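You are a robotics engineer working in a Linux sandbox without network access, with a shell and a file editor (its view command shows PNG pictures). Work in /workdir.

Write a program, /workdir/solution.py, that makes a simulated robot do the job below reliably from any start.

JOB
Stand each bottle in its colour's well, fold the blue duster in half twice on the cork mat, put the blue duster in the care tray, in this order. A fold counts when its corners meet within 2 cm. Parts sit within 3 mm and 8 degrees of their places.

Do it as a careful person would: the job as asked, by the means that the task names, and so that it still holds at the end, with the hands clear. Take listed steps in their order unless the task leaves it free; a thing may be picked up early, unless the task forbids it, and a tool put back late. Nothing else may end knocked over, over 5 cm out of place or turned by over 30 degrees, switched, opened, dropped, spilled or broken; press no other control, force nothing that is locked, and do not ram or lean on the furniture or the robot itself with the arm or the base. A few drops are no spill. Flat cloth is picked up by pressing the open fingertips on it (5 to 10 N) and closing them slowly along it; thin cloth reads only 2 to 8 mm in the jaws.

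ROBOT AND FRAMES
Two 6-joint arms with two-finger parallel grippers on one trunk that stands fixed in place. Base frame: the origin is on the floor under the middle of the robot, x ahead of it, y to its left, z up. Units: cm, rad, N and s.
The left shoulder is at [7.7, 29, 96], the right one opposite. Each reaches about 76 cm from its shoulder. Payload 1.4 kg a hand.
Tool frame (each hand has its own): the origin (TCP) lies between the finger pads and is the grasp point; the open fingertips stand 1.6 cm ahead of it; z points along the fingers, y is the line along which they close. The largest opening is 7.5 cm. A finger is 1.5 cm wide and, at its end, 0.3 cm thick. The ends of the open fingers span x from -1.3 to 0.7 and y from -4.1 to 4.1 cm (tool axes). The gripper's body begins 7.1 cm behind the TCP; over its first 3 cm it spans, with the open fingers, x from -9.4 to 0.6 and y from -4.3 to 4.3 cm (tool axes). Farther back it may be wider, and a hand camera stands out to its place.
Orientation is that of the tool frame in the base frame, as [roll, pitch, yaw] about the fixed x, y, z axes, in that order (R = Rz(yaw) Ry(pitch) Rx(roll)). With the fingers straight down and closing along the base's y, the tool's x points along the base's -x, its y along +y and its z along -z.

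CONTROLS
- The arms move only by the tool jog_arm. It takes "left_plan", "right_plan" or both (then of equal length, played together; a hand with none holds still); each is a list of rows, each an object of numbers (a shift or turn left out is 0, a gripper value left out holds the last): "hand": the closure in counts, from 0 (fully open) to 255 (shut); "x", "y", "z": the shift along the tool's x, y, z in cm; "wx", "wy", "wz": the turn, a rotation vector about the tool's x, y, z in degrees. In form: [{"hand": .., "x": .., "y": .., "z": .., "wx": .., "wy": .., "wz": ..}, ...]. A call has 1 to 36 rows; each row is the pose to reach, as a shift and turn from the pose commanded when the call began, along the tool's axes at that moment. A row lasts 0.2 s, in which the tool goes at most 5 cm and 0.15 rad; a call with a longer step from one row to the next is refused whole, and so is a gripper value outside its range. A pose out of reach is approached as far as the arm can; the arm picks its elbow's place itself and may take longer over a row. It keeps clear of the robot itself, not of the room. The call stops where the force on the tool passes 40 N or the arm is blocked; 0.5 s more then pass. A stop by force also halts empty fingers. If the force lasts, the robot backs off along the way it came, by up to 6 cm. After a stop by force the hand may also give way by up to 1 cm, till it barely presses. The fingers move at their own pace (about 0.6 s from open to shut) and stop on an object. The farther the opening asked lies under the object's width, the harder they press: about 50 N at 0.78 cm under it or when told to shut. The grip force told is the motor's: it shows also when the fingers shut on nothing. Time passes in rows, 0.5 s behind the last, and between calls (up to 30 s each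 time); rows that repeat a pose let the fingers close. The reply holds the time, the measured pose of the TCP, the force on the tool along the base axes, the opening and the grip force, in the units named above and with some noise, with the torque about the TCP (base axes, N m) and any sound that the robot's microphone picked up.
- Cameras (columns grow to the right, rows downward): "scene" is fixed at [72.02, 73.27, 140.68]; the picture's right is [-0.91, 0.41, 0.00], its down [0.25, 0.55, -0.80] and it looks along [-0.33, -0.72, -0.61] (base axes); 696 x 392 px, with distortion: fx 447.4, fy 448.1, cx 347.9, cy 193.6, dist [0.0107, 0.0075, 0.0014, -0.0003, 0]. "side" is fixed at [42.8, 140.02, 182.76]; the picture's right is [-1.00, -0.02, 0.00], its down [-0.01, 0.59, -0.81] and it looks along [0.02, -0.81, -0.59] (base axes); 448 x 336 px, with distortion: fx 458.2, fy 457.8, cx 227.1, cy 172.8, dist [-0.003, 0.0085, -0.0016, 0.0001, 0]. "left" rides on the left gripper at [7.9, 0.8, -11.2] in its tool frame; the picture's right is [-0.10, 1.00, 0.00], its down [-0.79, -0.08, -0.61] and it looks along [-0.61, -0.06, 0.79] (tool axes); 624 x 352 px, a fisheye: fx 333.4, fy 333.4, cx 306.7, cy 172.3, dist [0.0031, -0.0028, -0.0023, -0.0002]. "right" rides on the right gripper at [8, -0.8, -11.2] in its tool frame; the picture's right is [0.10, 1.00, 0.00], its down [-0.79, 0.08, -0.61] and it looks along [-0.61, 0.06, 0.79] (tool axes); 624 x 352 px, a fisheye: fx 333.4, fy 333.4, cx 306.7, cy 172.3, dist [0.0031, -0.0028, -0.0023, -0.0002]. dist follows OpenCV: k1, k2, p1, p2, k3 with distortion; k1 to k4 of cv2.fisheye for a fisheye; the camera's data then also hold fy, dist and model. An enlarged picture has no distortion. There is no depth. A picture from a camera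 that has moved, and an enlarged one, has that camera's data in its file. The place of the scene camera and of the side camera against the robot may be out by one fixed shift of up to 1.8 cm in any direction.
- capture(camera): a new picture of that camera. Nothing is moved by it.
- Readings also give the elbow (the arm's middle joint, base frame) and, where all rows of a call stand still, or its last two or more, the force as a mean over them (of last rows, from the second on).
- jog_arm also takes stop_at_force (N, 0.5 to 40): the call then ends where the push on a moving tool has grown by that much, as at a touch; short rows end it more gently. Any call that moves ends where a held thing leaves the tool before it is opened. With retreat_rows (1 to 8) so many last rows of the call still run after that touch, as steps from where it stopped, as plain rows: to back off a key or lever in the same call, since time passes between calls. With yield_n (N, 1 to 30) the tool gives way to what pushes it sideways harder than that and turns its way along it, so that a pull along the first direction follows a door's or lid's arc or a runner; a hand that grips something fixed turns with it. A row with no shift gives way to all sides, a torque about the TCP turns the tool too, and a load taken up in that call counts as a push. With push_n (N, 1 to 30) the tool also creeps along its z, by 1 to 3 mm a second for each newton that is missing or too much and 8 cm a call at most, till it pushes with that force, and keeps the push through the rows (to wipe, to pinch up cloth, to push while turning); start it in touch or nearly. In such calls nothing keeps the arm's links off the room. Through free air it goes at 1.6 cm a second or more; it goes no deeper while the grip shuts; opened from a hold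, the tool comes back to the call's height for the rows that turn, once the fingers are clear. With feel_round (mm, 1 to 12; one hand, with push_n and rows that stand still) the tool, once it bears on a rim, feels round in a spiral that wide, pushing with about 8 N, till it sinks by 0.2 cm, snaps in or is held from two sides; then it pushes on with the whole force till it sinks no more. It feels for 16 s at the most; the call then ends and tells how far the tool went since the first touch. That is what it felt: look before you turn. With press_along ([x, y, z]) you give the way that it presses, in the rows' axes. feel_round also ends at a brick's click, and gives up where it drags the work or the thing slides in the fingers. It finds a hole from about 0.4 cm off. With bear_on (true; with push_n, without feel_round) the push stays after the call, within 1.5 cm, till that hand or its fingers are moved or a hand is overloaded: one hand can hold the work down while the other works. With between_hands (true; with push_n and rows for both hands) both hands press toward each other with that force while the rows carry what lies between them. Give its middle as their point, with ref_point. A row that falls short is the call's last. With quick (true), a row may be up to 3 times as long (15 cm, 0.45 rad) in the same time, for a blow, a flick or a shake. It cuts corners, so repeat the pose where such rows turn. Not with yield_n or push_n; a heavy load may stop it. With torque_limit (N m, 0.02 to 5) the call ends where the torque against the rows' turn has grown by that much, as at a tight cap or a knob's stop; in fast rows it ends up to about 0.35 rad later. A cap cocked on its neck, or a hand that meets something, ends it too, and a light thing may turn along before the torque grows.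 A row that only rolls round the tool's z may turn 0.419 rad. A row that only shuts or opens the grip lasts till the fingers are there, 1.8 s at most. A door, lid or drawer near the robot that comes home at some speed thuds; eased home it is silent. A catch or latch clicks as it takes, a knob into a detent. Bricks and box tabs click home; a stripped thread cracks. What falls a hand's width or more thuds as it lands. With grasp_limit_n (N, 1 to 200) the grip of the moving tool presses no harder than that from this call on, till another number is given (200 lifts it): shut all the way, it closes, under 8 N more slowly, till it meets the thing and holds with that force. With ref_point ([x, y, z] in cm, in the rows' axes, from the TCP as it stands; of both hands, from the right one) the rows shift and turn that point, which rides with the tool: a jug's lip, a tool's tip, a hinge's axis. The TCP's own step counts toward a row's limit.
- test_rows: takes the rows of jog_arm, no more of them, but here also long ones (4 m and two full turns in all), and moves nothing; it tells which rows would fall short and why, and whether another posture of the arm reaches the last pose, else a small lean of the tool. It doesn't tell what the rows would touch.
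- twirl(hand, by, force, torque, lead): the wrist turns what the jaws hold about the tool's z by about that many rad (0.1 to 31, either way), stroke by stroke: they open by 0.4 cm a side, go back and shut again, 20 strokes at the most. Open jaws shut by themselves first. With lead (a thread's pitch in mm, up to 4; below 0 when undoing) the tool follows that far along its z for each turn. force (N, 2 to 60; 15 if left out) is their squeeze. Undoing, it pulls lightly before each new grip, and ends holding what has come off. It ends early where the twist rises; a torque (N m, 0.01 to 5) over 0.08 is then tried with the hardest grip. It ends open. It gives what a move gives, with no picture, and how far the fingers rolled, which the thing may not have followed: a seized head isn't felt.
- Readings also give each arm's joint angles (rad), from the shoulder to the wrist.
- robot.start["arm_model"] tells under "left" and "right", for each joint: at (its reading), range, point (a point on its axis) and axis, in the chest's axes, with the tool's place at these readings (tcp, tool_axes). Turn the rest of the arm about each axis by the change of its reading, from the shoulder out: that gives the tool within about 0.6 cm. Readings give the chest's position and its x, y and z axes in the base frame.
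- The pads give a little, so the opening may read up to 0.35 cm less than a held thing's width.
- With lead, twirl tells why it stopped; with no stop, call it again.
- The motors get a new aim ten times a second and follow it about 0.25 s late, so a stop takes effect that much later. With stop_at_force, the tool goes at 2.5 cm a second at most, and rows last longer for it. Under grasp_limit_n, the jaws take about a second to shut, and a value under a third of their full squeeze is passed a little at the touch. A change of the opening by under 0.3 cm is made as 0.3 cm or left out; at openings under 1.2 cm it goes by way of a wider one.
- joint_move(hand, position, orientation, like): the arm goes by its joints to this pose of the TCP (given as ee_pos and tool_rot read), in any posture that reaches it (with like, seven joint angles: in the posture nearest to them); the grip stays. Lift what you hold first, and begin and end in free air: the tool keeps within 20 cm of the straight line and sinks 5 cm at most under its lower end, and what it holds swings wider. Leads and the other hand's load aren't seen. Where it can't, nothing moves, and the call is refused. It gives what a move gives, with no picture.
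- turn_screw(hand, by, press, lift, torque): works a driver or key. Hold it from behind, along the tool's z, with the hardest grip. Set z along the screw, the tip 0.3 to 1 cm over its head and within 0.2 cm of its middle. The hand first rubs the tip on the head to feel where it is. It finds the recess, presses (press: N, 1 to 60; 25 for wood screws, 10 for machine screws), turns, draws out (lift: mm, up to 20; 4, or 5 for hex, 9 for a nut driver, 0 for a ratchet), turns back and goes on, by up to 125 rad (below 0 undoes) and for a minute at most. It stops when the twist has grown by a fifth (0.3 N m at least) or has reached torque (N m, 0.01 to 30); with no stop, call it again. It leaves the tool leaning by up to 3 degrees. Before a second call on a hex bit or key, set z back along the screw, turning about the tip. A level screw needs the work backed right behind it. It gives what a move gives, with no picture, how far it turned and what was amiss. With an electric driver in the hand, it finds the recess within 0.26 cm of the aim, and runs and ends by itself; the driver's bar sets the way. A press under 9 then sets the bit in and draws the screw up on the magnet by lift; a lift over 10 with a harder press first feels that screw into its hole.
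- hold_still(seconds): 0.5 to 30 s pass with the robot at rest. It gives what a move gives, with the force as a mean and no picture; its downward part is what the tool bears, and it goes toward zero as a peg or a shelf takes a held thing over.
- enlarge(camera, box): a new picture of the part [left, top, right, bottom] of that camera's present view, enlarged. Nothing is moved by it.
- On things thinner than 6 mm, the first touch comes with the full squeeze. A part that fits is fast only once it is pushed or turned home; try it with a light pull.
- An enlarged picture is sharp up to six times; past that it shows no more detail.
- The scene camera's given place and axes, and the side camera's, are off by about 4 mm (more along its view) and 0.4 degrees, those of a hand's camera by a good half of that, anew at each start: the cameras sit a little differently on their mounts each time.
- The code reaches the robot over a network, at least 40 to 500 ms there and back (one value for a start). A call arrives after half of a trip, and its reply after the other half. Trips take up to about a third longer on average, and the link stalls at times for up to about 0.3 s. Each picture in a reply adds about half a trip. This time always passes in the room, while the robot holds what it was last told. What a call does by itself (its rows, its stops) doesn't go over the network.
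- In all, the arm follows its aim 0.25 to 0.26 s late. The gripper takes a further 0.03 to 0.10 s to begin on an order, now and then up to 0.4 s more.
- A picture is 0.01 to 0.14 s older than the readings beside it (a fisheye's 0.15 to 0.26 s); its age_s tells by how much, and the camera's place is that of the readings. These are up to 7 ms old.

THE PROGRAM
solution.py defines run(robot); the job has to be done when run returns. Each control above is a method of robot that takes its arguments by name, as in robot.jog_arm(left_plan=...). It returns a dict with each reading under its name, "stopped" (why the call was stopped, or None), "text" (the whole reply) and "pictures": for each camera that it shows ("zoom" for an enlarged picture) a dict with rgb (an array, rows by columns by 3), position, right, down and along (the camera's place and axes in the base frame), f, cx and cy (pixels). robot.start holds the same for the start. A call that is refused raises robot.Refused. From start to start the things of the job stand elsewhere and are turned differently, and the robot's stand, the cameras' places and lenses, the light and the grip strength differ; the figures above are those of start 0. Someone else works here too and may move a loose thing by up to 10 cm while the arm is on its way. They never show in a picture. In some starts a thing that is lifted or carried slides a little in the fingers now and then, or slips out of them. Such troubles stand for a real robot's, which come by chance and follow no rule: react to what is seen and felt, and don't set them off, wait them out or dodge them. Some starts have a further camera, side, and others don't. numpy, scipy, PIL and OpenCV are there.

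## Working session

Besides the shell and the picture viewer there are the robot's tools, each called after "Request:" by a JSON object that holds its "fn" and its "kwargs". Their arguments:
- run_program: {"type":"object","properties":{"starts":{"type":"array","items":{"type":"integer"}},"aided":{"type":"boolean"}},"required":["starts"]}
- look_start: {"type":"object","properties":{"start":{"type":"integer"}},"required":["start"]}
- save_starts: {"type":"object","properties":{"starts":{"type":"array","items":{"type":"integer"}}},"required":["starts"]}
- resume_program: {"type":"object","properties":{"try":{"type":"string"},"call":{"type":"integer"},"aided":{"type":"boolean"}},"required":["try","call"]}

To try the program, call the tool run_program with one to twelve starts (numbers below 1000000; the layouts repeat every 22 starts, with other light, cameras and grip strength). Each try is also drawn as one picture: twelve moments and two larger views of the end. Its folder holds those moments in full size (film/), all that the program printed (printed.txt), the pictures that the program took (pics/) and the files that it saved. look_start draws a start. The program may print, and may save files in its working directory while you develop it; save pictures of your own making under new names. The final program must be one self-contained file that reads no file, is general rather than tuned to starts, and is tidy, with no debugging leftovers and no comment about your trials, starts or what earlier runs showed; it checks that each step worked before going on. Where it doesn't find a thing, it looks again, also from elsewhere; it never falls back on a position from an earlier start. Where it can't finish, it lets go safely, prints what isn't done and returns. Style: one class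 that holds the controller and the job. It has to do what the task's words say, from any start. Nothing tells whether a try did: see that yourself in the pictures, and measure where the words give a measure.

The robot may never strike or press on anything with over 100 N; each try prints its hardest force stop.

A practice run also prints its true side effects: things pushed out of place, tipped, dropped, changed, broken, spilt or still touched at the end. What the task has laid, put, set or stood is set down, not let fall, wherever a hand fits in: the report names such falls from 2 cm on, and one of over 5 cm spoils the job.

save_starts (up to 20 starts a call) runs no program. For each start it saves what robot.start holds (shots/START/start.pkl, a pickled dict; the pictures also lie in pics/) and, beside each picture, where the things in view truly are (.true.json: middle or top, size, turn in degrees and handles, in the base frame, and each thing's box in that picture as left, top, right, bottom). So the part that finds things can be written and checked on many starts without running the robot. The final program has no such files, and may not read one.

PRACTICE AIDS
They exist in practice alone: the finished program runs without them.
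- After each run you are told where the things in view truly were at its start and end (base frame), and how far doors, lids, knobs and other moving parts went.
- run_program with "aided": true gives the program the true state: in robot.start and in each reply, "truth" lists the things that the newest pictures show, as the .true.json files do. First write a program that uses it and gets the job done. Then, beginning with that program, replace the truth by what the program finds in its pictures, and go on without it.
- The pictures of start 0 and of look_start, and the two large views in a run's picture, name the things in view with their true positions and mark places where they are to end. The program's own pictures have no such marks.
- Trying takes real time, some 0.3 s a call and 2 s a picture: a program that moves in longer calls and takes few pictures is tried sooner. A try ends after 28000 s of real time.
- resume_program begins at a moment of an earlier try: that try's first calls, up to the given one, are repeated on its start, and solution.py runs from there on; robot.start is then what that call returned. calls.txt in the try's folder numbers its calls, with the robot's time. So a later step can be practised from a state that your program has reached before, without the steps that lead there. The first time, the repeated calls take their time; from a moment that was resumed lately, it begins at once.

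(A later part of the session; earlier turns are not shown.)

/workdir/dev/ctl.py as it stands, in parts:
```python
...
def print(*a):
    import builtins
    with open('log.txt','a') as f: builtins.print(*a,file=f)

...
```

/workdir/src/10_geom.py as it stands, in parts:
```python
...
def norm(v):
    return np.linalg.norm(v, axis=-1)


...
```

```bash
cd /workdir; python3 - <<'E'
import glob,re,numpy as np
np.set_printoptions(precision=1,suppress=True,linewidth=220)
for r in sorted(glob.glob('runs/095*')):
    print(r[-3:]); w=''
    prev=None
    for l in open(r+'/log.txt'):
        if l.startswith('  #'):
            if 'push_n' in l: pn=True
            m=re.findall(r' w([\d.]+)',l)
            if 'n=3 ' in l and m and float(m[0])<1.5: w=m[0]
            continue
        if l.startswith('EXP'):
            k=np.array(eval(l[l.index('(('):l.index('))')+2])); tag=l[4:l.index('((')]
            d=np.linalg.norm(k[:,None]-k[None],axis=-1).max(); dxy=np.linalg.norm(k[:,None,:2]-k[None,:,:2],axis=-1).max()
            if d>8: continue
            q=k.copy(); q[:,:2]-=q[:,:2].mean(0)
            fan=(q[:,1]-q[:,0])/1.414; al=(q[:,1]+q[:,0])/1.414
            print(f'  {tag:14} w{w} {d:.1f}/{dxy:.1f} fan',fan,'al',al,'z',k[:,2],l[l.index('))')+2:].strip()[-40:])
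E
```

```text
232
  hung2          w0.23 5.6/5.4 fan [ 0.3  0.3 -1.9  1.3] al [ 2.9 -2.6 -1.2  0.9] z [4.4 3.2 1.3 4.8] d [2.2 2.6 3.6 3.8 4.6 5.4] 3D [3.2 5.6]
  laid2          w0.23 4.6/4.5 fan [ 1.6 -0.  -2.9  1.3] al [ 1.1 -1.9  0.1  0.7] z [1.1 0.1 0.8 0.8] d [0.4 2.9 3.4 3.6 4.3 4.5] 3D [3.  4.6]
  survey2        w0.23 4.6/4.5 fan [ 1.6 -0.  -2.9  1.3] al [ 1.1 -1.9  0.1  0.7] z [1.  0.1 0.8 0.8] d [0.4 2.9 3.4 3.6 4.3 4.5] 3D [3.  4.6]
  laid3          w0.38 4.5/4.5 fan [ 1.6 -0.  -2.9  1.3] al [ 0.9 -1.7  0.2  0.6] z [1.1 0.1 0.8 0.9] d [0.4 2.7 3.1 3.5 4.2 4.5] 3D [2.8 4.5]
  survey2        w0.38 4.4/4.4 fan [ 1.6 -0.1 -2.8  1.3] al [ 0.9 -1.8  0.3  0.6] z [1.  0.1 0.8 0.9] d [0.4 2.7 3.1 3.4 4.1 4.4] 3D [2.8 4.4]
  gathered       w0.15 3.6/3.3 fan [ 0.7  0.1 -1.2  0.4] al [ 1.1 -2.2  0.5  0.6] z [1.5 0.1 0.3 0.9] d [0.5 1.6 1.9 2.8 3.  3.3] 3D [1.7 3.6]
  survey2        w0.15 4.5/4.5 fan [ 1.9 -0.7 -2.6  1.4] al [ 0.7 -1.9  0.9  0.3] z [1.5 0.1 0.6 1. ] d [0.6 3.  3.4 3.6 4.1 4.5] 3D [3.1 4.5]
  survey2        w1.47 4.8/4.6 fan [ 2.  -0.8 -2.6  1.4] al [ 0.9 -1.8  0.8  0.1] z [1.4 0.1 0.1 1. ] d [1.  2.8 3.1 3.8 4.  4.6] 3D [2.9 4.8]
  pinched3       w0.33 4.7/4.6 fan [ 2.  -0.7 -2.6  1.4] al [ 0.9 -1.8  0.8  0.2] z [1.3 0.1 0.3 1. ] d [0.9 2.9 3.2 3.8 4.1 4.6] 3D [3.  4.7]
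  in3            w0.33 3.9/3.8 fan [ 1.3  0.1 -2.2  0.9] al [-0.4  0.3  0.8 -0.7] z [2.1 0.4 1.1 1.5] d [0.5 1.3 1.4 2.4 3.5 3.8] 3D [1.7 3.9]
  tray           w0.33 3.9/3.8 fan [ 1.3  0.1 -2.3  0.9] al [-0.4  0.3  0.8 -0.8] z [2.1 0.4 1.1 1.5] d [0.6 1.4 1.5 2.4 3.6 3.8] 3D [1.8 3.9]
  gathered       w0.13 2.2/2.0 fan [ 0.4  0.5 -1.2  0.3] al [-0.1  0.   0.7 -0.6] z [2.4 0.9 1.2 1.1] d [0.1 0.6 0.7 1.8 1.8 2. ] 3D [1.4 2.2]
  tray           w0.13 3.2/3.2 fan [ 0.5  0.3 -1.9  1.1] al [-0.1  0.1  0.5 -0.5] z [1.6 0.4 0.9 1.2] d [0.3 0.7 1.  2.2 2.5 3.2] 3D [1.2 3.2]
233
234
  hung2          w0.22 3.9/3.8 fan [ 0.8  0.  -0.5 -0.4] al [-1.7 -0.7  0.6  1.9] z [2.7 1.6 1.7 3.7] d [1.3 1.3 1.4 2.6 2.7 3.8] 3D [1.7 3.9]
  laid2          w0.22 2.7/2.5 fan [ 0.5 -0.5 -1.2  1.2] al [-0.2 -1.   0.9  0.2] z [0.1 0.1 0.4 1.4] d [0.8 1.3 2.  2.  2.1 2.5] 3D [1.5 2.7]
  survey2        w0.22 2.7/2.5 fan [ 0.5 -0.5 -1.2  1.2] al [-0.2 -1.   0.9  0.2] z [0.1 0.1 0.3 1.4] d [0.8 1.3 2.  2.  2.1 2.5] 3D [1.5 2.7]
  laid3          w0.18 2.7/2.4 fan [ 0.6 -0.9 -1.   1.3] al [-0.   0.3  0.2 -0.4] z [0.1 0.1 0.6 1.4] d [0.1 0.8 1.6 1.6 2.4 2.4] 3D [1.5 2.7]
  survey2        w0.18 2.7/2.4 fan [ 0.6 -1.  -1.   1.3] al [-0.1  0.2  0.2 -0.4] z [0.1 0.1 0.6 1.4] d [0.  0.8 1.7 1.7 2.4 2.4] 3D [1.5 2.7]
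  gathered       w1.48 2.1/1.3 fan [ 0.4 -0.6  0.1  0.1] al [ 0.2  0.4  0.2 -0.8] z [0.1 1.5 2.2 1.1] d [0.4 0.7 0.9 1.  1.  1.3] 3D [1.4 2.1]
  survey2        w1.48 2.1/2.0 fan [ 0.8 -0.9 -0.8  1. ] al [-0.2  0.2  0.2 -0.3] z [0.1 0.1 1.1 0.7] d [0.1 0.2 1.6 1.7 1.8 2. ] 3D [1.  2.1]
  gathered       w0.28 1.8/0.9 fan [-0.   0.  -0.1  0.1] al [ 0.2 -0.1  0.4 -0.5] z [0.4 2.2 2.1 2. ] d [0.2 0.3 0.4 0.5 0.6 0.9] 3D [0.5 1.8]
  survey2        w0.28 1.8/1.7 fan [ 0.7 -1.  -0.4  0.7] al [-0.2  0.1  0.1  0.1] z [0.1 0.6 1.5 1.2] d [0.3 0.6 1.1 1.2 1.7 1.7] 3D [1.1 1.8]
  pinched3       w0.28 1.9/1.8 fan [ 0.6 -1.  -0.4  0.8] al [-0.2  0.1  0.1 -0. ] z [0.1 0.3 1.3 0.8] d [0.3 0.6 1.1 1.3 1.7 1.8] 3D [1.1 1.9]
  in3            w0.28 2.2/2.1 fan [ 1.2 -0.8 -0.7  0.3] al [-0.3  0.3  0.3 -0.3] z [1.  0.4 1.2 1.1] d [0.1 0.9 1.1 1.3 2.  2.1] 3D [0.9 2.2]
  tray           w0.28 2.3/2.2 fan [ 1.2 -0.9 -0.7  0.4] al [-0.4  0.3  0.3 -0.2] z [1.  0.4 1.2 1.1] d [0.2 0.9 1.2 1.4 2.  2.2] 3D [0.9 2.3]
  gathered       w1.46 1.3/1.3 fan [-0.6 -0.6  0.6  0.5] al [ 0.4 -0.   0.  -0.4] z [1.4 1.4 1.7 1.3] d [0.4 0.4 1.1 1.2 1.3 1.3] 3D [0.6 1.3]
  tray           w1.46 0.9/0.9 fan [-0.  -0.4 -0.1  0.5] al [ 0.2  0.   0.  -0.3] z [0.8 0.9 1.5 1.1] d [0.2 0.3 0.4 0.6 0.7 0.9] 3D [0.7 0.9]
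  gathered       w0.44 1.2/0.3 fan [-0.1  0.   0.   0.1] al [ 0.  -0.1  0.2 -0.1] z [1.1 1.  2.2 1.9] d [0.1 0.2 0.2 0.3 0.3 0.3] 3D [0.4 1.2]
  tray           w0.44 0.9/0.8 fan [-0.2 -0.3 -0.   0.5] al [ 0.1 -0.  -0.  -0.1] z [1.1 1.3 2.  1.6] d [0.2 0.2 0.3 0.5 0.7 0.8] 3D [0.6 0.9]
235
  hung2          w0.32 4.1/4.1 fan [ 1.3 -0.8 -0.8  0.3] al [-1.9  1.6  0.9 -0.6] z [2.7 3.2 1.3 2.2] d [0.6 1.7 1.8 2.4 3.5 4.1] 3D [2.  4.1]
  laid2          w0.32 2.7/2.7 fan [ 0.5  0.8 -1.2 -0.1] al [-1.1  0.5  1.1 -0.5] z [0.1 0.9 0.1 0.1] d [0.8 1.3 1.6 1.9 2.1 2.7] 3D [1.5 2.7]
  survey2        w0.32 2.7/2.7 fan [ 0.5  0.8 -1.2 -0.1] al [-1.1  0.5  1.1 -0.5] z [0.1 0.9 0.1 0.1] d [0.8 1.3 1.6 1.9 2.1 2.7] 3D [1.5 2.7]
  laid3          w0.36 2.5/2.4 fan [ 0.3  1.  -1.1 -0.2] al [-0.9  0.2  1.1 -0.3] z [0.1 1.  0.1 0.1] d [0.7 1.3 1.3 1.7 2.4 2.4] 3D [1.6 2.5]
  survey2        w0.36 2.5/2.5 fan [ 0.3  1.  -1.1 -0.2] al [-1.   0.2  1.1 -0.3] z [0.1 1.  0.1 0.1] d [0.8 1.3 1.4 1.7 2.4 2.5] 3D [1.6 2.5]
  gathered       w0.25 3.0/2.7 fan [-0.   0.4 -0.3 -0. ] al [-1.3 -0.2  1.3  0.2] z [0.1 2.  1.5 0.2] d [0.6 1.2 1.2 1.6 1.7 2.7] 3D [1.7 3. ]
  survey2        w0.25 2.9/2.7 fan [ 0.  1. -1.  0.] al [-1.2 -0.1  1.3  0.1] z [0.1 2.  1.2 0.3] d [1.  1.3 1.5 1.6 2.5 2.7] 3D [1.8 2.9]
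  survey2        w1.48 2.8/2.5 fan [ 0.3  1.3 -1.2 -0.4] al [-1.3  0.2  0.7  0.4] z [0.1 1.  1.5 0.1] d [0.8 1.7 1.7 1.8 2.4 2.5] 3D [1.8 2.8]
  pinched3       w0.18 2.7/2.4 fan [ 0.3  1.2 -1.1 -0.4] al [-1.2  0.1  0.6  0.5] z [0.1 1.  1.5 0.1] d [0.7 1.6 1.7 1.8 2.3 2.4] 3D [1.8 2.7]
  in3            w0.18 4.8/4.7 fan [ 2.6 -0.5 -2.  -0.1] al [-0.4 -0.7  0.3  0.8] z [0.4 1.3 1.  0.4] d [1.6 1.8 2.  2.9 3.2 4.7] 3D [1.8 4.8]
  tray           w0.18 4.8/4.7 fan [ 2.6 -0.5 -2.  -0.1] al [-0.4 -0.7  0.3  0.8] z [0.4 1.3 1.  0.4] d [1.6 1.8 2.  2.9 3.2 4.7] 3D [1.8 4.8]
  gathered       w0.07 3.3/2.6 fan [ 1.6 -0.7 -0.9  0. ] al [ 0.3 -0.8  0.3  0.2] z [0.5 2.6 1.4 1.8] d [0.9 1.1 1.2 1.6 2.5 2.6] 3D [1.5 3.3]
  tray           w0.07 4.0/4.0 fan [ 2.1 -0.4 -1.8  0.1] al [-0.2 -0.7  0.3  0.6] z [0.4 1.6 1.  0.4] d [1.4 1.7 2.  2.2 2.6 4. ] 3D [1.8 4. ]
  survey0        w0.07 4.0/4.0 fan [ 2.1 -0.4 -1.8  0.1] al [-0.2 -0.7  0.3  0.6] z [0.4 1.6 1.  0.4] d [1.4 1.7 2.  2.2 2.6 4. ] 3D [1.8 4. ]
  survey0        w0.4 5.5/5.4 fan [-3.4  1.9  1.1  0.4] al [-1.   0.1  1.5 -0.5] z [0.1 0.8 0.2 0.1] d [1.6 1.7 2.1 3.8 5.1 5.4] 3D [1.8 5.5]
236
  hung2          w0.38 4.9/4.8 fan [-0.8 -0.5  1.   0.2] al [ 0.1 -2.8  1.8  1. ] z [2.  3.9 3.3 2. ] d [1.1 1.4 2.5 2.9 3.9 4.8] 3D [1.7 4.9]
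  laid2          w0.38 5.0/4.9 fan [-1.  -0.1  1.   0.1] al [ 0.9 -3.4  1.3  1.2] z [0.1 0.1 1.3 0.1] d [0.9 1.1 2.  4.4 4.7 4.9] 3D [1.5 5. ]
  survey2        w0.38 5.1/4.9 fan [-1.  -0.   1.   0.1] al [ 0.9 -3.5  1.3  1.2] z [0.1 0.1 1.6 0.2] d [0.9 1.2 2.  4.5 4.7 4.9] 3D [1.6 5.1]
  gathered       w0.13 5.4/4.8 fan [ 0.2 -0.1 -0.1 -0.1] al [ 0.3 -3.1  1.7  1.1] z [0.1 0.1 2.5 0.6] d [0.6 0.8 1.4 3.5 4.2 4.8] 3D [2.  5.4]
  survey2        w0.13 5.4/5.0 fan [ 0.1 -0.1  0.2 -0.2] al [ 0.5 -3.4  1.6  1.3] z [0.1 0.1 2.2 0.5] d [0.5 0.9 1.1 3.9 4.7 5. ] 3D [1.8 5.4]
  laid3          w0.29 4.8/4.7 fan [-0.4  0.1  0.4 -0.1] al [ 0.9 -3.4  1.1  1.3] z [0.1 0.1 1.8 0.2] d [0.5 0.5 0.8 4.3 4.5 4.7] 3D [1.7 4.8]
  survey2        w0.29 4.9/4.7 fan [-0.4  0.1  0.4 -0.1] al [ 1.  -3.4  1.2  1.3] z [0.1 0.1 1.7 0.2] d [0.4 0.6 0.8 4.4 4.6 4.7] 3D [1.6 4.9]
  gathered       w0.48 6.3/5.8 fan [ 0.2 -0.7  0.4  0. ] al [ 1.  -4.   1.6  1.5] z [1.5 0.7 3.3 1.7] d [0.4 0.5 0.7 5.1 5.6 5.8] 3D [1.7 6.3]
  survey2        w0.48 6.9/6.2 fan [ 0.3 -0.9  0.5  0.1] al [ 1.2 -4.4  1.7  1.5] z [1.6 0.3 3.3 1.6] d [0.4 0.4 0.5 5.7 6.  6.2] 3D [1.8 6.9]
  pinched3       w0.45 6.7/6.4 fan [ 0.2 -0.7  0.3  0.2] al [ 1.1 -4.5  1.8  1.6] z [1.1 0.4 2.5 1. ] d [0.2 0.5 0.6 5.7 6.2 6.4] 3D [1.5 6.7]
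  in3            w0.45 1.7/1.5 fan [-0.1  0.6  0.  -0.5] al [ 0.3 -0.7 -0.1  0.4] z [3.  2.2 3.4 3. ] d [0.4 0.4 0.7 0.8 1.2 1.5] 3D [0.6 1.7]
  tray           w0.45 1.7/1.5 fan [-0.1  0.6  0.  -0.5] al [ 0.3 -0.7 -0.1  0.4] z [3.  2.2 3.3 3. ] d [0.4 0.4 0.7 0.8 1.2 1.5] 3D [0.5 1.7]
  gathered       w0.43 1.4/0.4 fan [-0.1  0.2  0.  -0.1] al [-0.  -0.1  0.   0.1] z [2.8 1.6 2.8 3. ] d [0.1 0.1 0.1 0.2 0.3 0.4] 3D [0.2 1.4]
  tray           w0.43 1.6/1.2 fan [-0.7  0.2  0.4  0.1] al [ 0.2 -0.1 -0.3  0.2] z [2.5 1.5 3.1 2.9] d [0.3 0.3 0.6 0.7 0.9 1.2] 3D [0.8 1.6]
  survey0        w0.43 1.6/1.2 fan [-0.7  0.2  0.4  0.1] al [ 0.2 -0.1 -0.3  0.2] z [2.5 1.5 3.1 2.9] d [0.3 0.3 0.6 0.7 0.9 1.2] 3D [0.8 1.6]
237
238
  hung2          w0.7 2.8/2.6 fan [ 1.5 -0.2 -0.9 -0.4] al [-0.3  0.4  0.3 -0.4] z [2.2 3.3 1.1 1.1] d [0.8 0.9 0.9 1.8 2.  2.6] 3D [2.1 2.8]
  laid2          w0.7 3.0/3.0 fan [ 1.1  1.6 -1.2 -1.4] al [ 0.1 -0.2  0.1  0. ] z [0.2 0.4 1.1 0.4] d [0.2 0.6 2.3 2.5 2.8 3. ] 3D [0.7 3. ]
  survey2        w0.7 3.0/3.0 fan [ 1.1  1.6 -1.2 -1.5] al [ 0.1 -0.2  0.1 -0. ] z [0.2 0.4 1.1 0.4] d [0.3 0.6 2.3 2.5 2.8 3. ] 3D [0.8 3. ]
  laid3          w0.27 3.0/3.0 fan [ 1.1  1.4 -1.1 -1.4] al [-0.  -0.7  0.3  0.4] z [0.2 0.3 1.1 0.5] d [0.3 0.7 2.3 2.6 2.6 3. ] 3D [0.7 3. ]
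  survey2        w0.27 3.0/3.0 fan [ 1.1  1.4 -1.1 -1.4] al [-0.  -0.7  0.3  0.4] z [0.2 0.3 1.1 0.5] d [0.3 0.7 2.3 2.6 2.6 3. ] 3D [0.7 3. ]
  gathered       w0.14 1.3/1.2 fan [-0.1  0.5 -0.2 -0.2] al [-0.4 -0.5  0.5  0.4] z [1.5 1.9 1.8 1.3] d [0.1 0.6 0.8 0.9 1.1 1.2] 3D [0.8 1.3]
  survey2        w0.14 2.8/2.6 fan [ 0.5  1.4 -1.1 -0.8] al [-0.6 -0.3  0.4  0.6] z [1.4 0.8 1.7 1.1] d [0.4 0.9 1.8 2.  2.4 2.6] 3D [1.1 2.8]
  survey2        w0.14 2.9/2.8 fan [ 0.7  1.5 -1.  -1.2] al [-0.4 -0.3  0.3  0.4] z [0.4 0.1 1.4 0.6] d [0.2 0.8 1.9 2.1 2.6 2.8] 3D [0.8 2.9]
  pinched3       w0.38 3.0/2.8 fan [ 0.7  1.5 -1.1 -1.1] al [-0.3 -0.3  0.2  0.4] z [0.4 0.1 1.5 0.8] d [0.2 0.8 1.8 2.  2.7 2.8] 3D [0.9 3. ]
  in3            w0.38 3.1/3.0 fan [ 1.4  0.2 -1.4 -0.3] al [-0.3 -0.8  0.5  0.6] z [0.8 1.4 1.6 1.5] d [1.1 1.3 1.5 2.  2.1 3. ] 3D [1.4 3.1]
  tray           w0.38 3.1/3.0 fan [ 1.4  0.2 -1.4 -0.3] al [-0.3 -0.8  0.5  0.6] z [0.8 1.4 1.6 1.5] d [1.1 1.3 1.5 2.  2.1 3. ] 3D [1.4 3.1]
  gathered       w0.24 1.6/1.4 fan [ 0.1 -0.3  0.   0.2] al [ 0.1 -0.8  0.2  0.5] z [1.8 2.8 2.2 2. ] d [0.1 0.4 0.4 1.  1.  1.4] 3D [0.5 1.6]
  tray           w0.24 1.7/1.5 fan [ 0.7  0.2 -0.6 -0.2] al [-0.1 -0.8  0.2  0.7] z [1.  2.  1.5 1.2] d [0.6 0.9 1.1 1.3 1.3 1.5] 3D [1.1 1.7]
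  survey0        w0.24 1.7/1.5 fan [ 0.7  0.2 -0.6 -0.2] al [-0.1 -0.8  0.2  0.7] z [1.  2.  1.5 1.2] d [0.6 0.9 1.1 1.3 1.3 1.5] 3D [1.1 1.7]
239
  hung2          w0.58 2.8/2.8 fan [-0.1  0.4  0.7 -1. ] al [-0.6 -1.5  1.4  0.7] z [2.2 3.1 3.  3.2] d [0.9 1.6 1.7 2.1 2.6 2.8] 3D [1.8 2.8]
  laid2          w0.58 3.8/3.7 fan [-0.7  1.3  0.3 -0.9] al [ 0.8 -2.2  1.4 -0. ] z [0.1 0.1 0.7 1.3] d [0.9 1.1 1.9 3.1 3.6 3.7] 3D [1.5 3.8]
  survey2        w0.58 3.9/3.8 fan [-0.7  1.3  0.3 -1. ] al [ 0.9 -2.2  1.4 -0.1] z [0.1 0.1 0.7 1.3] d [1.  1.1 2.  3.2 3.7 3.8] 3D [1.6 3.9]
  gathered       w0.09 4.2/3.8 fan [-0.2  0.7 -0.3 -0.1] al [ 0.5 -2.1  1.5  0.1] z [0.1 0.1 1.9 1.3] d [0.5 1.  1.5 2.3 2.8 3.8] 3D [1.6 4.2]
  survey2        w0.09 4.5/4.2 fan [-0.5  1.2  0.  -0.7] al [ 0.7 -2.5  1.5  0.2] z [0.1 0.1 1.7 1.2] d [0.5 0.9 1.5 3.4 3.7 4.2] 3D [1.5 4.5]
  laid3          w0.53 3.1/3.0 fan [-0.6  1.3 -0.1 -0.7] al [ 1.  -1.4  0.8 -0.4] z [1.3 1.4 3.1 2.3] d [0.5 1.3 1.3 2.2 2.5 3. ] 3D [1.7 3.1]
  survey2        w0.53 3.0/3.0 fan [-0.6  1.3 -0.1 -0.7] al [ 1.  -1.4  0.8 -0.4] z [1.3 1.4 3.  2.2] d [0.5 1.3 1.3 2.2 2.5 3. ] 3D [1.6 3. ]
  gathered       w0.65 3.2/1.7 fan [-0.2  0.2 -0.1  0.1] al [ 0.8 -0.9  0.8 -0.7] z [5.2 3.1 5.9 5.9] d [0.1 0.2 1.4 1.4 1.6 1.7] 3D [1.4 3.2]
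  survey2        w0.65 3.9/2.9 fan [ 0.1  0.2  0.4 -0.8] al [ 1.2 -1.7  0.6 -0.1] z [2.8 1.  4.1 4. ] d [0.6 1.4 1.6 1.8 2.3 2.9] 3D [1.4 3.9]
  pinched3       w0.49 3.8/2.9 fan [ 0.1  0.5  0.3 -0.9] al [ 1.2 -1.7  0.7 -0.1] z [2.8 0.9 3.8 3.7] d [0.5 1.4 1.6 2.1 2.4 2.9] 3D [1.4 3.8]
  in3            w0.49 2.0/1.7 fan [ 0.1  0.7  0.2 -0.9] al [ 0.7 -0.8  0.2 -0.1] z [1.6 1.3 2.2 2.3] d [0.5 1.1 1.2 1.3 1.7 1.7] 3D [1.1 2. ]
  tray           w0.49 2.0/1.7 fan [ 0.1  0.6  0.1 -0.9] al [ 0.8 -0.8  0.2 -0.1] z [1.6 1.3 2.1 2.3] d [0.6 1.1 1.2 1.4 1.7 1.7] 3D [1.1 2. ]
  gathered       w0.42 2.1/1.4 fan [-0.   0.1  0.2 -0.4] al [ 0.7 -0.3  0.3 -0.7] z [1.9 1.8 3.4 3.5] d [0.4 0.6 0.6 1.  1.1 1.4] 3D [1.1 2.1]
  tray           w0.42 1.9/1.7 fan [-0.4  0.7  0.3 -0.6] al [ 0.8 -0.5  0.4 -0.7] z [2.2 1.9 3.4 3.3] d [0.7 1.1 1.3 1.4 1.5 1.7] 3D [1.4 1.9]
  survey0        w0.42 1.9/1.7 fan [-0.4  0.7  0.3 -0.6] al [ 0.8 -0.5  0.4 -0.7] z [2.2 1.9 3.4 3.3] d [0.7 1.1 1.3 1.4 1.5 1.7] 3D [1.4 1.9]
240
241
  hung2          w0.28 6.4/5.4 fan [ 2.  -1.2 -1.2  0.3] al [-0.8  3.3 -2.1 -0.4] z [2.7 3.6 0.1 2.1] d [1.7 2.2 3.4 4.  5.2 5.4] 3D [3.  6.4]
  laid2          w0.28 6.1/6.1 fan [ 2.4  1.8 -3.7 -0.5] al [-0.1 -0.2  0.8 -0.5] z [0.1 1.4 0.1 0.1] d [0.6 2.4 2.9 3.5 5.6 6.1] 3D [2.7 6.1]
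  survey2        w0.28 6.1/6.1 fan [ 2.4  1.8 -3.7 -0.5] al [-0.1 -0.2  0.8 -0.5] z [0.1 1.3 0.1 0.1] d [0.6 2.4 2.9 3.5 5.6 6.1] 3D [2.6 6.1]
  laid3          w0.33 6.1/6.1 fan [ 2.4  1.8 -3.7 -0.6] al [-0.  -0.3  0.8 -0.5] z [0.1 1.4 0.1 0.1] d [0.6 2.4 3.  3.4 5.6 6.1] 3D [2.7 6.1]
  survey2        w0.33 6.1/6.1 fan [ 2.4  1.8 -3.7 -0.6] al [-0.  -0.3  0.8 -0.5] z [0.1 1.3 0.1 0.1] d [0.6 2.4 3.  3.4 5.6 6.1] 3D [2.7 6.1]
  gathered       w0.12 5.1/5.0 fan [ 2.1  1.6 -2.9 -0.8] al [ 0.1 -0.2  0.5 -0.3] z [0.1 1.4 1.1 0.1] d [0.5 2.2 2.5 2.9 4.6 5. ] 3D [2.4 5.1]
  survey2        w0.12 5.6/5.6 fan [ 2.2  1.9 -3.3 -0.7] al [-0.1 -0.4  0.9 -0.4] z [0.1 1.4 0.1 0.1] d [0.4 2.6 2.9 2.9 5.4 5.6] 3D [2.9 5.6]
  survey2        w0.12 6.4/6.4 fan [ 2.5  2.2 -3.8 -0.8] al [-0.3 -0.1  0.7 -0.3] z [0.1 1.3 0.1 0.1] d [0.3 3.  3.2 3.3 6.1 6.4] 3D [3.2 6.4]
  pinched3       w0.3 6.8/6.8 fan [ 2.7  2.1 -4.1 -0.8] al [ 0.2  0.2 -0.1 -0.2] z [0.1 1.2 0.1 0.1] d [0.6 2.9 3.3 3.5 6.2 6.8] 3D [3.1 6.8]
  in3            w0.3 5.8/5.6 fan [ 1.  -2.4 -1.   2.4] al [ 1.  -2.8  1.8  0.1] z [2.3 2.7 2.1 1.2] d [1.6 2.2 3.8 4.7 5.1 5.6] 3D [2.2 5.8]
  tray           w0.3 5.6/5.4 fan [ 1.2 -2.4 -1.1  2.4] al [ 1.  -2.6  1.7 -0.1] z [2.2 2.6 2.  1.1] d [1.6 2.4 3.9 4.5 5.1 5.4] 3D [2.4 5.6]
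  gathered       w0.2 3.7/3.7 fan [ 0.1 -1.1 -0.1  1.2] al [ 0.1 -1.7  1.9 -0.3] z [2.5 2.2 2.2 1. ] d [1.2 1.8 2.1 2.6 2.7 3.7] 3D [1.9 3.7]
  tray           w0.2 4.9/4.8 fan [ 0.1 -1.9 -0.8  2.6] al [ 0.5 -2.   1.8 -0.3] z [2.4 2.1 2.3 1.1] d [1.5 2.6 3.2 3.9 4.  4.8] 3D [2.9 4.9]
  survey0        w0.2 4.9/4.8 fan [ 0.1 -1.9 -0.8  2.6] al [ 0.5 -2.   1.8 -0.3] z [2.4 2.1 2.3 1.1] d [1.5 2.6 3.2 3.9 4.  4.8] 3D [2.9 4.9]
  survey0        w0.7 4.8/4.8 fan [ 1.9 -2.3 -1.5  1.9] al [-0.5 -0.5  2.1 -1.2] z [0.1 1.2 0.1 0.2] d [0.7 2.7 4.2 4.3 4.3 4.8] 3D [2.9 4.8]
246
  hung2          w0.28 5.1/4.3 fan [-0.8 -1.3  1.8  0.4] al [ 0.6  1.4 -1.6 -0.4] z [1.8 4.9 2.2 1.4] d [0.9 1.6 1.8 2.5 3.4 4.3] 3D [2.  5.1]
  laid2          w0.28 3.2/2.9 fan [-1.1  0.8  0.9 -0.6] al [ 0.6 -1.6  0.2  0.8] z [0.9 2.1 0.3 0.6] d [0.5 1.7 1.8 2.1 2.8 2.9] 3D [1.7 3.2]
  survey2        w0.28 3.1/2.8 fan [-1.1  0.7  0.9 -0.5] al [ 0.5 -1.6  0.2  0.8] z [0.9 2.1 0.3 0.6] d [0.6 1.6 1.8 2.1 2.7 2.8] 3D [1.6 3.1]
  gathered       w0.28 4.3/3.4 fan [-0.5  1.3 -0.4 -0.4] al [ 0.8 -2.   0.5  0.6] z [0.9 3.2 0.8 0.3] d [0.1 0.2 0.3 3.1 3.2 3.4] 3D [0.5 4.3]
  survey2        w0.28 4.3/3.5 fan [-0.8  1.4  0.1 -0.6] al [ 0.9 -1.9  0.3  0.7] z [0.8 3.2 0.9 0.5] d [0.3 0.8 1.1 2.5 3.2 3.5] 3D [0.9 4.3]
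  laid3          w0.24 4.2/3.3 fan [-1.   1.3  0.5 -0.7] al [ 0.5 -1.9  0.6  0.8] z [0.6 2.7 0.7 0.2] d [0.4 1.2 1.5 2.6 3.3 3.3] 3D [1.3 4.2]
  survey2        w0.24 4.2/3.4 fan [-1.   1.3  0.5 -0.8] al [ 0.5 -1.9  0.6  0.8] z [0.6 2.7 0.7 0.2] d [0.4 1.3 1.5 2.6 3.3 3.4] 3D [1.4 4.2]
  gathered       w0.45 3.5/3.0 fan [-0.2  0.5 -0.1 -0.2] al [ 0.7 -2.1  0.8  0.7] z [1.8 3.2 1.8 1.2] d [0.  0.2 0.2 2.9 2.9 3. ] 3D [0.6 3.5]
  survey2        w0.45 3.4/2.9 fan [-0.7  1.3 -0.  -0.6] al [ 0.5 -1.5  0.5  0.5] z [1.5 3.2 1.9 1.4] d [0.1 0.6 0.7 2.5 2.8 2.9] 3D [0.8 3.4]
  pinched3       w0.24 3.4/2.8 fan [-0.6  1.3 -0.1 -0.6] al [ 0.5 -1.5  0.5  0.5] z [1.4 3.1 1.9 1.2] d [0.  0.6 0.6 2.5 2.8 2.8] 3D [0.8 3.4]
  in3            w0.24 3.8/3.4 fan [-1.6  0.3  1.1  0.3] al [ 0.1 -2.2  0.8  1.2] z [0.7 2.4 0.9 0.7] d [0.9 2.2 2.8 3.  3.1 3.4] 3D [2.2 3.8]
  tray           w0.24 3.7/3.3 fan [-1.6  0.3  1.   0.2] al [ 0.2 -2.2  0.8  1.2] z [0.7 2.4 0.9 0.7] d [0.9 2.1 2.7 3.  3.1 3.3] 3D [2.1 3.7]
  gathered       w0.49 2.7/1.8 fan [-0.2 -0.   0.2 -0. ] al [-0.1 -1.1  0.5  0.7] z [1.2 2.7 1.3 0.7] d [0.3 0.7 0.9 1.  1.6 1.8] 3D [0.7 2.7]
  tray           w0.49 3.2/2.4 fan [-1.   0.6  0.5 -0.1] al [-0.1 -1.3  0.4  0.9] z [1.3 2.9 1.1 0.8] d [0.8 1.3 1.6 1.8 2.  2.4] 3D [1.4 3.2]
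250
  hung2          w0.23 1.9/1.4 fan [ 0.2 -0.4  0.4 -0.2] al [ 0.5  0.6 -0.5 -0.7] z [1.1 1.9 2.7 1.8] d [0.6 0.6 1.1 1.3 1.3 1.4] 3D [1.1 1.9]
  laid2          w0.23 2.0/2.0 fan [-0.3  0.6  0.7 -1. ] al [ 0.7  0.2 -0.9  0. ] z [0.1 0.5 0.1 0.1] d [0.9 1.  1.1 1.6 1.8 2. ] 3D [1. 2.]
  survey2        w0.23 2.0/2.0 fan [-0.3  0.6  0.7 -1. ] al [ 0.7  0.2 -0.9  0. ] z [0.1 0.5 0.1 0.1] d [0.9 1.  1.1 1.6 1.8 2. ] 3D [1. 2.]
  survey2        w0.0 2.0/2.0 fan [-0.3  0.5  0.9 -1. ] al [ 0.6  0.  -0.6  0. ] z [0.1 0.5 0.1 0.1] d [0.7 0.9 1.  1.6 1.7 2. ] 3D [0.9 2. ]
  gathered       w0.0 2.4/1.6 fan [-0.4 -0.   0.3  0.1] al [ 0.9 -0.1 -0.5 -0.3] z [1.7 2.4 0.1 0.1] d [0.2 0.3 0.5 1.1 1.3 1.6] 3D [1.3 2.4]
  survey2        w0.0 2.2/1.7 fan [-0.5 -0.1  0.4  0.2] al [ 0.8  0.4 -0.7 -0.5] z [1.4 1.6 0.1 0.1] d [0.3 0.6 0.9 1.2 1.5 1.7] 3D [0.6 2.2]
  gathered       w0.4 3.0/1.7 fan [-0.3  0.2  0.1  0. ] al [ 1.1 -0.1 -0.5 -0.5] z [1.5 3.1 0.1 0.4] d [0.1 0.4 0.5 1.2 1.6 1.7] 3D [1.9 3. ]
  survey2        w0.4 2.4/1.9 fan [-0.6 -0.2  0.5  0.3] al [ 0.9  0.4 -0.7 -0.6] z [1.5 1.8 0.1 0.1] d [0.2 0.7 1.  1.2 1.7 1.9] 3D [0.8 2.4]
  pinched3       w0.2 2.2/1.9 fan [-0.7 -0.2  0.7  0.2] al [ 0.7  0.2 -0.5 -0.5] z [1.2 1.7 0.1 0.1] d [0.5 0.7 0.8 1.2 1.5 1.9] 3D [0.9 2.2]
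  in3            w0.2 2.7/2.7 fan [-1.1 -1.   1.4  0.7] al [ 0.2 -0.2 -0.7  0.7] z [0.8 1.  0.4 0.4] d [0.4 1.6 1.8 1.9 2.5 2.7] 3D [1.6 2.7]
  tray           w0.2 2.7/2.7 fan [-1.1 -1.   1.4  0.7] al [ 0.1 -0.1 -0.7  0.6] z [0.8 1.  0.4 0.4] d [0.2 1.6 1.8 1.8 2.6 2.7] 3D [1.6 2.7]
  gathered       w0.2 2.7/2.7 fan [-1.1 -1.   1.4  0.7] al [ 0.1 -0.1 -0.7  0.6] z [0.8 1.  0.4 0.4] d [0.2 1.6 1.8 1.8 2.6 2.7] 3D [1.6 2.7]
  tray           w0.2 2.7/2.7 fan [-1.1 -1.   1.4  0.7] al [ 0.1 -0.1 -0.7  0.6] z [0.8 1.  0.4 0.4] d [0.2 1.6 1.8 1.8 2.6 2.7] 3D [1.6 2.7]
  gathered       w0.2 2.7/2.7 fan [-1.1 -1.   1.4  0.7] al [ 0.1 -0.1 -0.7  0.6] z [0.8 1.  0.4 0.4] d [0.2 1.6 1.8 1.8 2.6 2.7] 3D [1.6 2.7]
  tray           w0.2 2.7/2.7 fan [-1.1 -1.   1.4  0.7] al [ 0.1 -0.1 -0.7  0.6] z [0.8 1.  0.4 0.4] d [0.2 1.6 1.8 1.8 2.6 2.7] 3D [1.6 2.7]
  survey0        w0.2 2.7/2.7 fan [-1.1 -1.   1.4  0.7] al [ 0.1 -0.1 -0.7  0.6] z [0.8 1.  0.4 0.4] d [0.2 1.6 1.8 1.8 2.6 2.7] 3D [1.6 2.7]
```

```bash
cd /workdir; python3 - <<'E'
import glob,re,numpy as np
np.set_printoptions(precision=1,suppress=True,linewidth=220,sign=' ')
for r in sorted(glob.glob('runs/098*')):
    print(r[-3:]); w=''; tag=''
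    for l in open(r+'/log.txt'):
        if l.startswith('DID pinch'): W=l.split(' w ')[1].split()
        if l.startswith('PUSH') and '()' not in l: tag='g'+l.split()[2]+l.split()[3][0]; 
        if l.startswith('DID draw_even'): tag='D'
        if l.startswith('DID stow'): tag='ST'
        if l.startswith('EXP') and tag:
            k=np.array(eval(l[l.index('(('):l.index('))')+2]))
            d=np.linalg.norm(k[:,None]-k[None],axis=-1).max(); dxy=np.linalg.norm(k[:,None,:2]-k[None,:,:2],axis=-1).max()
            q=k.copy(); q[:,:2]-=q[:,:2].mean(0)
            fan=(q[:,1]-q[:,0])/1.414; al=(q[:,1]+q[:,0])/1.414
            w=W[0] if tag[-1]=='l' or tag=='D' else W[1]
            print(f'  {tag:3} w{w} {d:.1f}/{dxy:.1f} fan',fan,'al',al,'z',k[:,2],'at',k[:,:2].mean(0)); tag=''
E
```

```text
233
  D   w0.37 1.1/1.0 fan [-0.3  0.1  0.5 -0.3] al [ 0.1 -0.4 -0.1  0.4] z [ 0.1  0.1  0.9  0.7] at [-9.2  2. ]
  g1l w0.55 2.1/1.7 fan [-0.8 -0.3  0.8  0.3] al [ 0.1 -0.6 -0.   0.5] z [ 0.5  0.6  1.7  1.4] at [-8.6  3.6]
  g1l w0.52 1.6/1.2 fan [-0.3 -0.3  0.4  0.2] al [-0.2 -0.7  0.3  0.5] z [ 0.9  0.8  1.8  1.3] at [-7.7  4.4]
  g1l w0.52 2.7/1.9 fan [-0.8  0.2  0.4  0.2] al [-0.1 -0.8 -0.3  1.1] z [ 0.2  0.3  2.4  0.1] at [-6.5  5.4]
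  ST  w0.26 3.3/2.9 fan [-1.7 -0.5  1.1  1. ] al [-0.2 -1.   0.5  0.8] z [ 0.4  0.4  1.9  1.4] at [ -6.9 -32.8]
264
  D   w0.20 2.5/2.5 fan [-1.   0.   1.4 -0.4] al [ 0.3 -1.1  0.3  0.5] z [ 0.1  0.9  0.1  0.1] at [-6.6 -1.6]
  g0l w0.28 1.8/1.3 fan [-0.5 -0.1  0.5  0.2] al [ 0.5 -0.7  0.1  0.1] z [ 1.   2.   1.   0.4] at [-6.2 -1.9]
  g0l w0.35 1.9/1.5 fan [-0.8  0.2  0.2  0.4] al [ 0.5 -0.6 -0.1  0.1] z [ 1.4  2.4  0.6  0.9] at [-5.4 -2.6]
  g0l w0.33 1.9/1.3 fan [-0.6  0.2  0.1  0.3] al [ 0.5 -0.4 -0.2  0.1] z [ 1.6  2.6  0.7  1. ] at [-5.1 -2.8]
  ST  w0.35 4.3/4.2 fan [-1.7 -0.9  2.2  0.4] al [-0.1 -1.9  1.   0.9] z [ 0.8  1.7  1.   0.4] at [ -3.1 -38.5]
265
  D   w0.21 2.5/2.4 fan [ 0.1  1.2 -0.2 -1.2] al [-0.2 -0.2  0.4  0.1] z [ 0.2  0.7  0.7  0.1] at [-9.3  1.4]
  g1l w0.31 2.5/2.2 fan [-0.4  1.   0.5 -1.1] al [-0.4 -0.   0.5 -0.1] z [ 0.6  1.5  1.9  0.3] at [-7.5  1.7]
  g1l w0.55 2.4/1.6 fan [-0.6  0.9  0.3 -0.6] al [-0.3 -0.1  0.7 -0.3] z [ 0.1  1.3  2.   0.3] at [-6.1  1.5]
  g1l w0.34 2.5/2.3 fan [-0.4  1.1  0.4 -1.1] al [-0.4  0.1  0.8 -0.5] z [ 0.5  1.   1.3  0.1] at [-4.2  1.4]
  ST  w0.29 1.6/1.4 fan [ 0.1  0.6 -0.  -0.7] al [-0.4 -0.4  0.5  0.2] z [ 0.8  1.2  1.5  0.5] at [ -6.8 -33. ]
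  g1r w0.13 1.7/1.5 fan [ 0.   0.6  0.3 -0.9] al [-0.5 -0.1  0.4  0.2] z [ 0.7  1.2  1.6  0.4] at [ -6.2 -32.8]
266
267
  D   w0.33 2.8/2.2 fan [-0.1  0.4  0.4 -0.7] al [ 1.3 -0.1 -0.9 -0.2] z [ 0.1  0.1  1.7  1. ] at [ 1.1 -0.7]
  g0l w0.20 3.3/2.8 fan [-0.2  0.3  0.5 -0.6] al [ 1.6 -0.1 -1.1 -0.5] z [ 0.8  0.1  2.5  1.7] at [ 1.2 -0.7]
  g0l w0.20 3.2/2.7 fan [-0.   0.2  0.5 -0.7] al [ 1.6 -0.1 -1.  -0.5] z [ 0.6  0.1  2.4  1.3] at [ 1.5 -0.7]
  g0l w0.26 3.1/2.7 fan [ 0.2  0.2  0.5 -0.9] al [ 1.6 -0.1 -1.1 -0.4] z [ 0.8  0.1  2.3  1.2] at [ 1.5 -0.7]
  ST  w0.30 4.3/4.1 fan [ 1.3  1.2 -0.8 -1.7] al [ 1.9  0.4 -1.5 -0.8] z [ 0.8  0.4  2.4  1.3] at [ -3.7 -35.1]
  g0r w0.20 4.0/3.8 fan [ 1.4  0.9 -0.7 -1.6] al [ 1.8  0.1 -1.3 -0.6] z [ 1.1  0.4  2.6  1.5] at [ -3.6 -35.3]
  g0r w0.20 3.9/3.8 fan [ 1.3  0.9 -0.6 -1.6] al [ 1.8  0.1 -1.3 -0.6] z [ 1.1  0.4  2.6  1.4] at [ -3.3 -35.6]
  g0r w0.17 3.8/3.7 fan [ 1.1  1.1 -0.6 -1.6] al [ 1.8  0.2 -1.3 -0.7] z [ 1.1  0.4  2.6  1.4] at [ -3.  -35.8]
  g0r w0.20 3.9/3.7 fan [ 1.1  1.  -0.5 -1.6] al [ 1.9  0.1 -1.3 -0.7] z [ 1.1  0.4  2.7  1.5] at [ -2.8 -35.9]
269
  D   w0.37 3.8/3.8 fan [-1.7 -0.9  1.6  1. ] al [ 1.3 -0.7 -0.5 -0. ] z [ 0.1  0.1  0.4  0.4] at [-6.1  0.5]
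  g1l w0.18 3.5/3.5 fan [-1.7 -0.4  1.3  0.8] al [ 1.2 -0.5 -0.5 -0.2] z [ 0.9  0.1  1.   1.2] at [-4.5  1.5]
  g1l w0.33 2.9/2.8 fan [-1.2 -0.4  1.1  0.5] al [ 1.2 -0.4 -0.5 -0.3] z [ 1.2  0.1  0.8  0.9] at [-3.7  1.8]
  g1l w0.22 3.1/3.1 fan [-1.6 -0.   1.1  0.5] al [ 1.1 -0.3 -0.5 -0.3] z [ 1.3  0.1  0.9  1.1] at [-2.3  1.8]
  ST  w0.33 3.2/3.1 fan [-1.  -0.2  0.8  0.4] al [ 1.1  1.2 -1.4 -1. ] z [ 0.4  0.4  0.9  0.8] at [ -3.8 -34.7]
  g1r w0.22 2.7/2.7 fan [-0.7 -0.4  0.7  0.3] al [ 1.   1.  -1.2 -0.8] z [ 0.9  0.4  1.2  1.1] at [ -3.  -33.6]
  g1r w0.22 2.8/2.7 fan [-0.8 -0.3  0.8  0.3] al [ 1.1  0.9 -1.1 -0.9] z [ 1.   0.4  1.2  1.1] at [ -1.9 -32.2]
270
  D   w0.35 2.9/2.7 fan [-0.5  1.   0.7 -1.2] al [ 0.9  0.1  0.2 -1.3] z [ 0.1  1.3  0.1  0.1] at [-2.3 -0. ]
  g2l w1.33 2.8/2.5 fan [-0.1  0.8  0.3 -1. ] al [ 1.   0.4 -0.1 -1.3] z [ 1.4  0.9  0.1  0.1] at [-2.5  0.2]
  g2l w1.50 2.8/2.3 fan [-0.2  0.8  0.2 -0.8] al [ 1.   0.4 -0.1 -1.2] z [ 1.7  1.   0.1  0.1] at [-2.4  0.3]
  g2l w4.30 2.7/2.0 fan [-0.2  0.8  0.2 -0.9] al [ 0.7  0.3 -0.1 -0.8] z [ 2.2  1.6  0.1  0.1] at [-2.3  0.2]
  ST  w0.30 3.3/3.1 fan [-1.5 -0.7  1.6  0.6] al [ 0.  -0.5 -0.1  0.6] z [ 1.5  1.6  0.4  0.4] at [ -3.7 -36.3]
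  g2r w1.28 2.8/2.4 fan [-1.  -0.5  1.3  0.2] al [-0.2 -0.4  0.1  0.4] z [ 1.9  1.7  0.4  0.4] at [ -3.9 -36.4]
  g2r w1.28 2.4/1.8 fan [-0.9 -0.4  1.   0.3] al [-0.2 -0.4 -0.1  0.7] z [ 1.9  1.6  0.4  0.4] at [ -3.8 -36.8]
  g2r w1.42 2.3/1.8 fan [-0.8 -0.3  1.   0.2] al [-0.2 -0.4  0.   0.6] z [ 1.9  1.6  0.4  0.4] at [ -3.6 -37.1]
  g2r w1.38 2.2/1.6 fan [-0.8 -0.1  0.8  0.1] al [-0.1 -0.4 -0.1  0.6] z [ 2.   1.6  0.4  0.4] at [ -3.8 -37.2]
271
  D   w0.39 2.2/2.0 fan [-0.8  0.1  1.2 -0.5] al [ 0.2 -0.1 -0.2  0.1] z [ 0.4  0.4  1.3  0.4] at [-5.3  2.3]
  g0l w0.62 2.0/0.8 fan [-0.3 -0.1  0.5 -0.1] al [ 0.1 -0.2  0.   0.1] z [ 0.4  0.5  2.2  0.5] at [-5.8  2.8]
  g0l w0.59 2.3/1.4 fan [-0.5 -0.3  0.9  0. ] al [ 0.2 -0.3  0.   0.2] z [ 0.4  0.6  2.2  0.4] at [-5.6  3.2]
  g0l w0.36 2.7/2.5 fan [-1.1 -0.7  1.3  0.5] al [-0.2 -0.9  0.4  0.8] z [ 0.4  0.7  1.6  0.4] at [-5.4  4. ]
  ST  w0.39 2.5/1.9 fan [-1.1  0.   0.8  0.4] al [ 0.2 -0.5 -0.2  0.5] z [ 0.7  0.9  2.2  0.7] at [ -7.2 -32.9]
273
  D   w0.35 1.9/1.5 fan [-0.7 -0.4  0.8  0.3] al [ 0.1 -0.3  0.   0.2] z [ 0.2  1.5  0.1  0.1] at [-8.9  3. ]
  g1l w0.53 1.3/0.9 fan [ 0.1 -0.2 -0.3  0.4] al [ 0.1 -0.1  0.3 -0.3] z [ 1.3  2.3  1.2  1.2] at [-7.7  4.1]
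  g1l w0.45 1.8/1.6 fan [ 0.4 -0.6 -0.4  0.7] al [ 0.5 -0.   0.3 -0.8] z [ 2.2  2.5  1.1  1.5] at [-7.6  5.3]
  g1l w0.38 2.3/2.0 fan [ 0.4 -0.9 -0.4  0.8] al [ 0.8  0.1  0.3 -1.1] z [ 2.1  2.3  0.9  1.3] at [-7.4  6.6]
  ST  w0.24 1.3/1.1 fan [-0.1 -0.6  0.5  0.2] al [ 0.3 -0.1 -0.1 -0.1] z [ 1.5  1.5  0.8  0.9] at [ -7.9 -32. ]
274
  D   w0.30 1.8/1.8 fan [-0.4  0.7  0.2 -0.4] al [ 1.   0.1 -0.2 -0.9] z [ 0.1  0.8  0.1  0.1] at [ 1.9 -1.5]
  g2l w1.35 2.8/2.7 fan [-1.3  0.6  1.1 -0.3] al [ 0.9  0.1 -0.2 -0.8] z [ 1.1  0.7  0.1  0.1] at [ 2.5 -2. ]
  g2l w1.38 3.2/2.7 fan [-1.6  0.8  0.9 -0.1] al [ 0.5  0.3 -0.5 -0.3] z [ 1.9  2.   0.1  0.3] at [ 3.  -2.6]
  g2l w3.81 2.9/2.7 fan [-1.6  0.7  0.7  0.1] al [ 0.9  0.2 -0.6 -0.5] z [ 1.   1.9  0.1  0.2] at [ 3.  -2.5]
  ST  w0.27 3.4/3.4 fan [-1.4  0.2  1.3 -0.1] al [ 0.7 -0.7 -1.2  1.2] z [ 1.   1.   0.4  0.4] at [ -2.8 -35.9]
  g2r w1.51 3.1/3.1 fan [-1.3  0.4  1.3 -0.4] al [ 0.6 -0.6 -1.1  1.1] z [ 1.1  1.   0.4  0.4] at [ -2.8 -36. ]
  g2r w1.35 3.0/3.0 fan [-1.2  0.4  1.3 -0.5] al [ 0.6 -0.6 -1.   1. ] z [ 1.1  1.   0.4  0.4] at [ -2.6 -36.2]
  g2r w1.51 3.0/2.8 fan [-1.1  0.4  1.2 -0.5] al [ 0.7 -0.6 -1.   0.9] z [ 1.2  1.1  0.4  0.4] at [ -2.8 -36.1]
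  g2r w1.32 3.0/2.8 fan [-1.1  0.5  1.2 -0.6] al [ 0.6 -0.6 -1.   1. ] z [ 1.2  1.1  0.4  0.4] at [ -2.7 -36.1]
275
  D   w0.25 2.5/2.4 fan [-0.7  0.5  1.3 -1.1] al [ 0.5 -0.  -0.2 -0.2] z [ 0.1  0.1  1.4  0.6] at [-8.2  0.8]
  g0l w0.48 2.1/1.3 fan [-0.4  0.2  0.7 -0.5] al [ 0.3 -0.2 -0.2  0.2] z [ 0.1  0.7  1.8  0.3] at [-7.9  0.8]
  g0l w0.66 2.1/1.1 fan [-0.2  0.1  0.6 -0.5] al [ 0.3 -0.2 -0.2  0.1] z [ 0.1  0.2  2.   0.5] at [-7.5  0.8]
  g0l w0.60 2.2/1.0 fan [-0.4  0.1  0.6 -0.3] al [ 0.2 -0.2 -0.2  0.2] z [ 0.6  0.1  2.2  0.9] at [-6.9  0.7]
  ST  w0.29 1.6/1.3 fan [-0.2  0.7  0.2 -0.6] al [ 0.2  0.  -0.4  0.1] z [ 0.4  0.5  1.7  0.4] at [ -2.2 -36.3]
  g0r w0.24 1.7/1.1 fan [-0.5  0.4  0.4 -0.2] al [ 0.3 -0.1 -0.4  0.2] z [ 1.   0.4  2.1  1.2] at [ -2.  -36.3]
  g0r w0.22 1.8/0.9 fan [-0.4  0.4  0.3 -0.3] al [ 0.2 -0.1 -0.3  0.2] z [ 1.1  0.4  2.2  1.2] at [ -1.6 -36.4]
  g0r w0.22 1.9/0.9 fan [-0.4  0.4  0.2 -0.3] al [ 0.2 -0.1 -0.2  0.1] z [ 0.9  0.4  2.3  1.1] at [ -1.4 -36.4]
  g0r w0.20 1.9/1.2 fan [-0.5  0.6  0.2 -0.3] al [ 0.2 -0.3 -0.1  0.2] z [ 0.9  0.4  2.2  1. ] at [ -1.4 -36.3]
281
```

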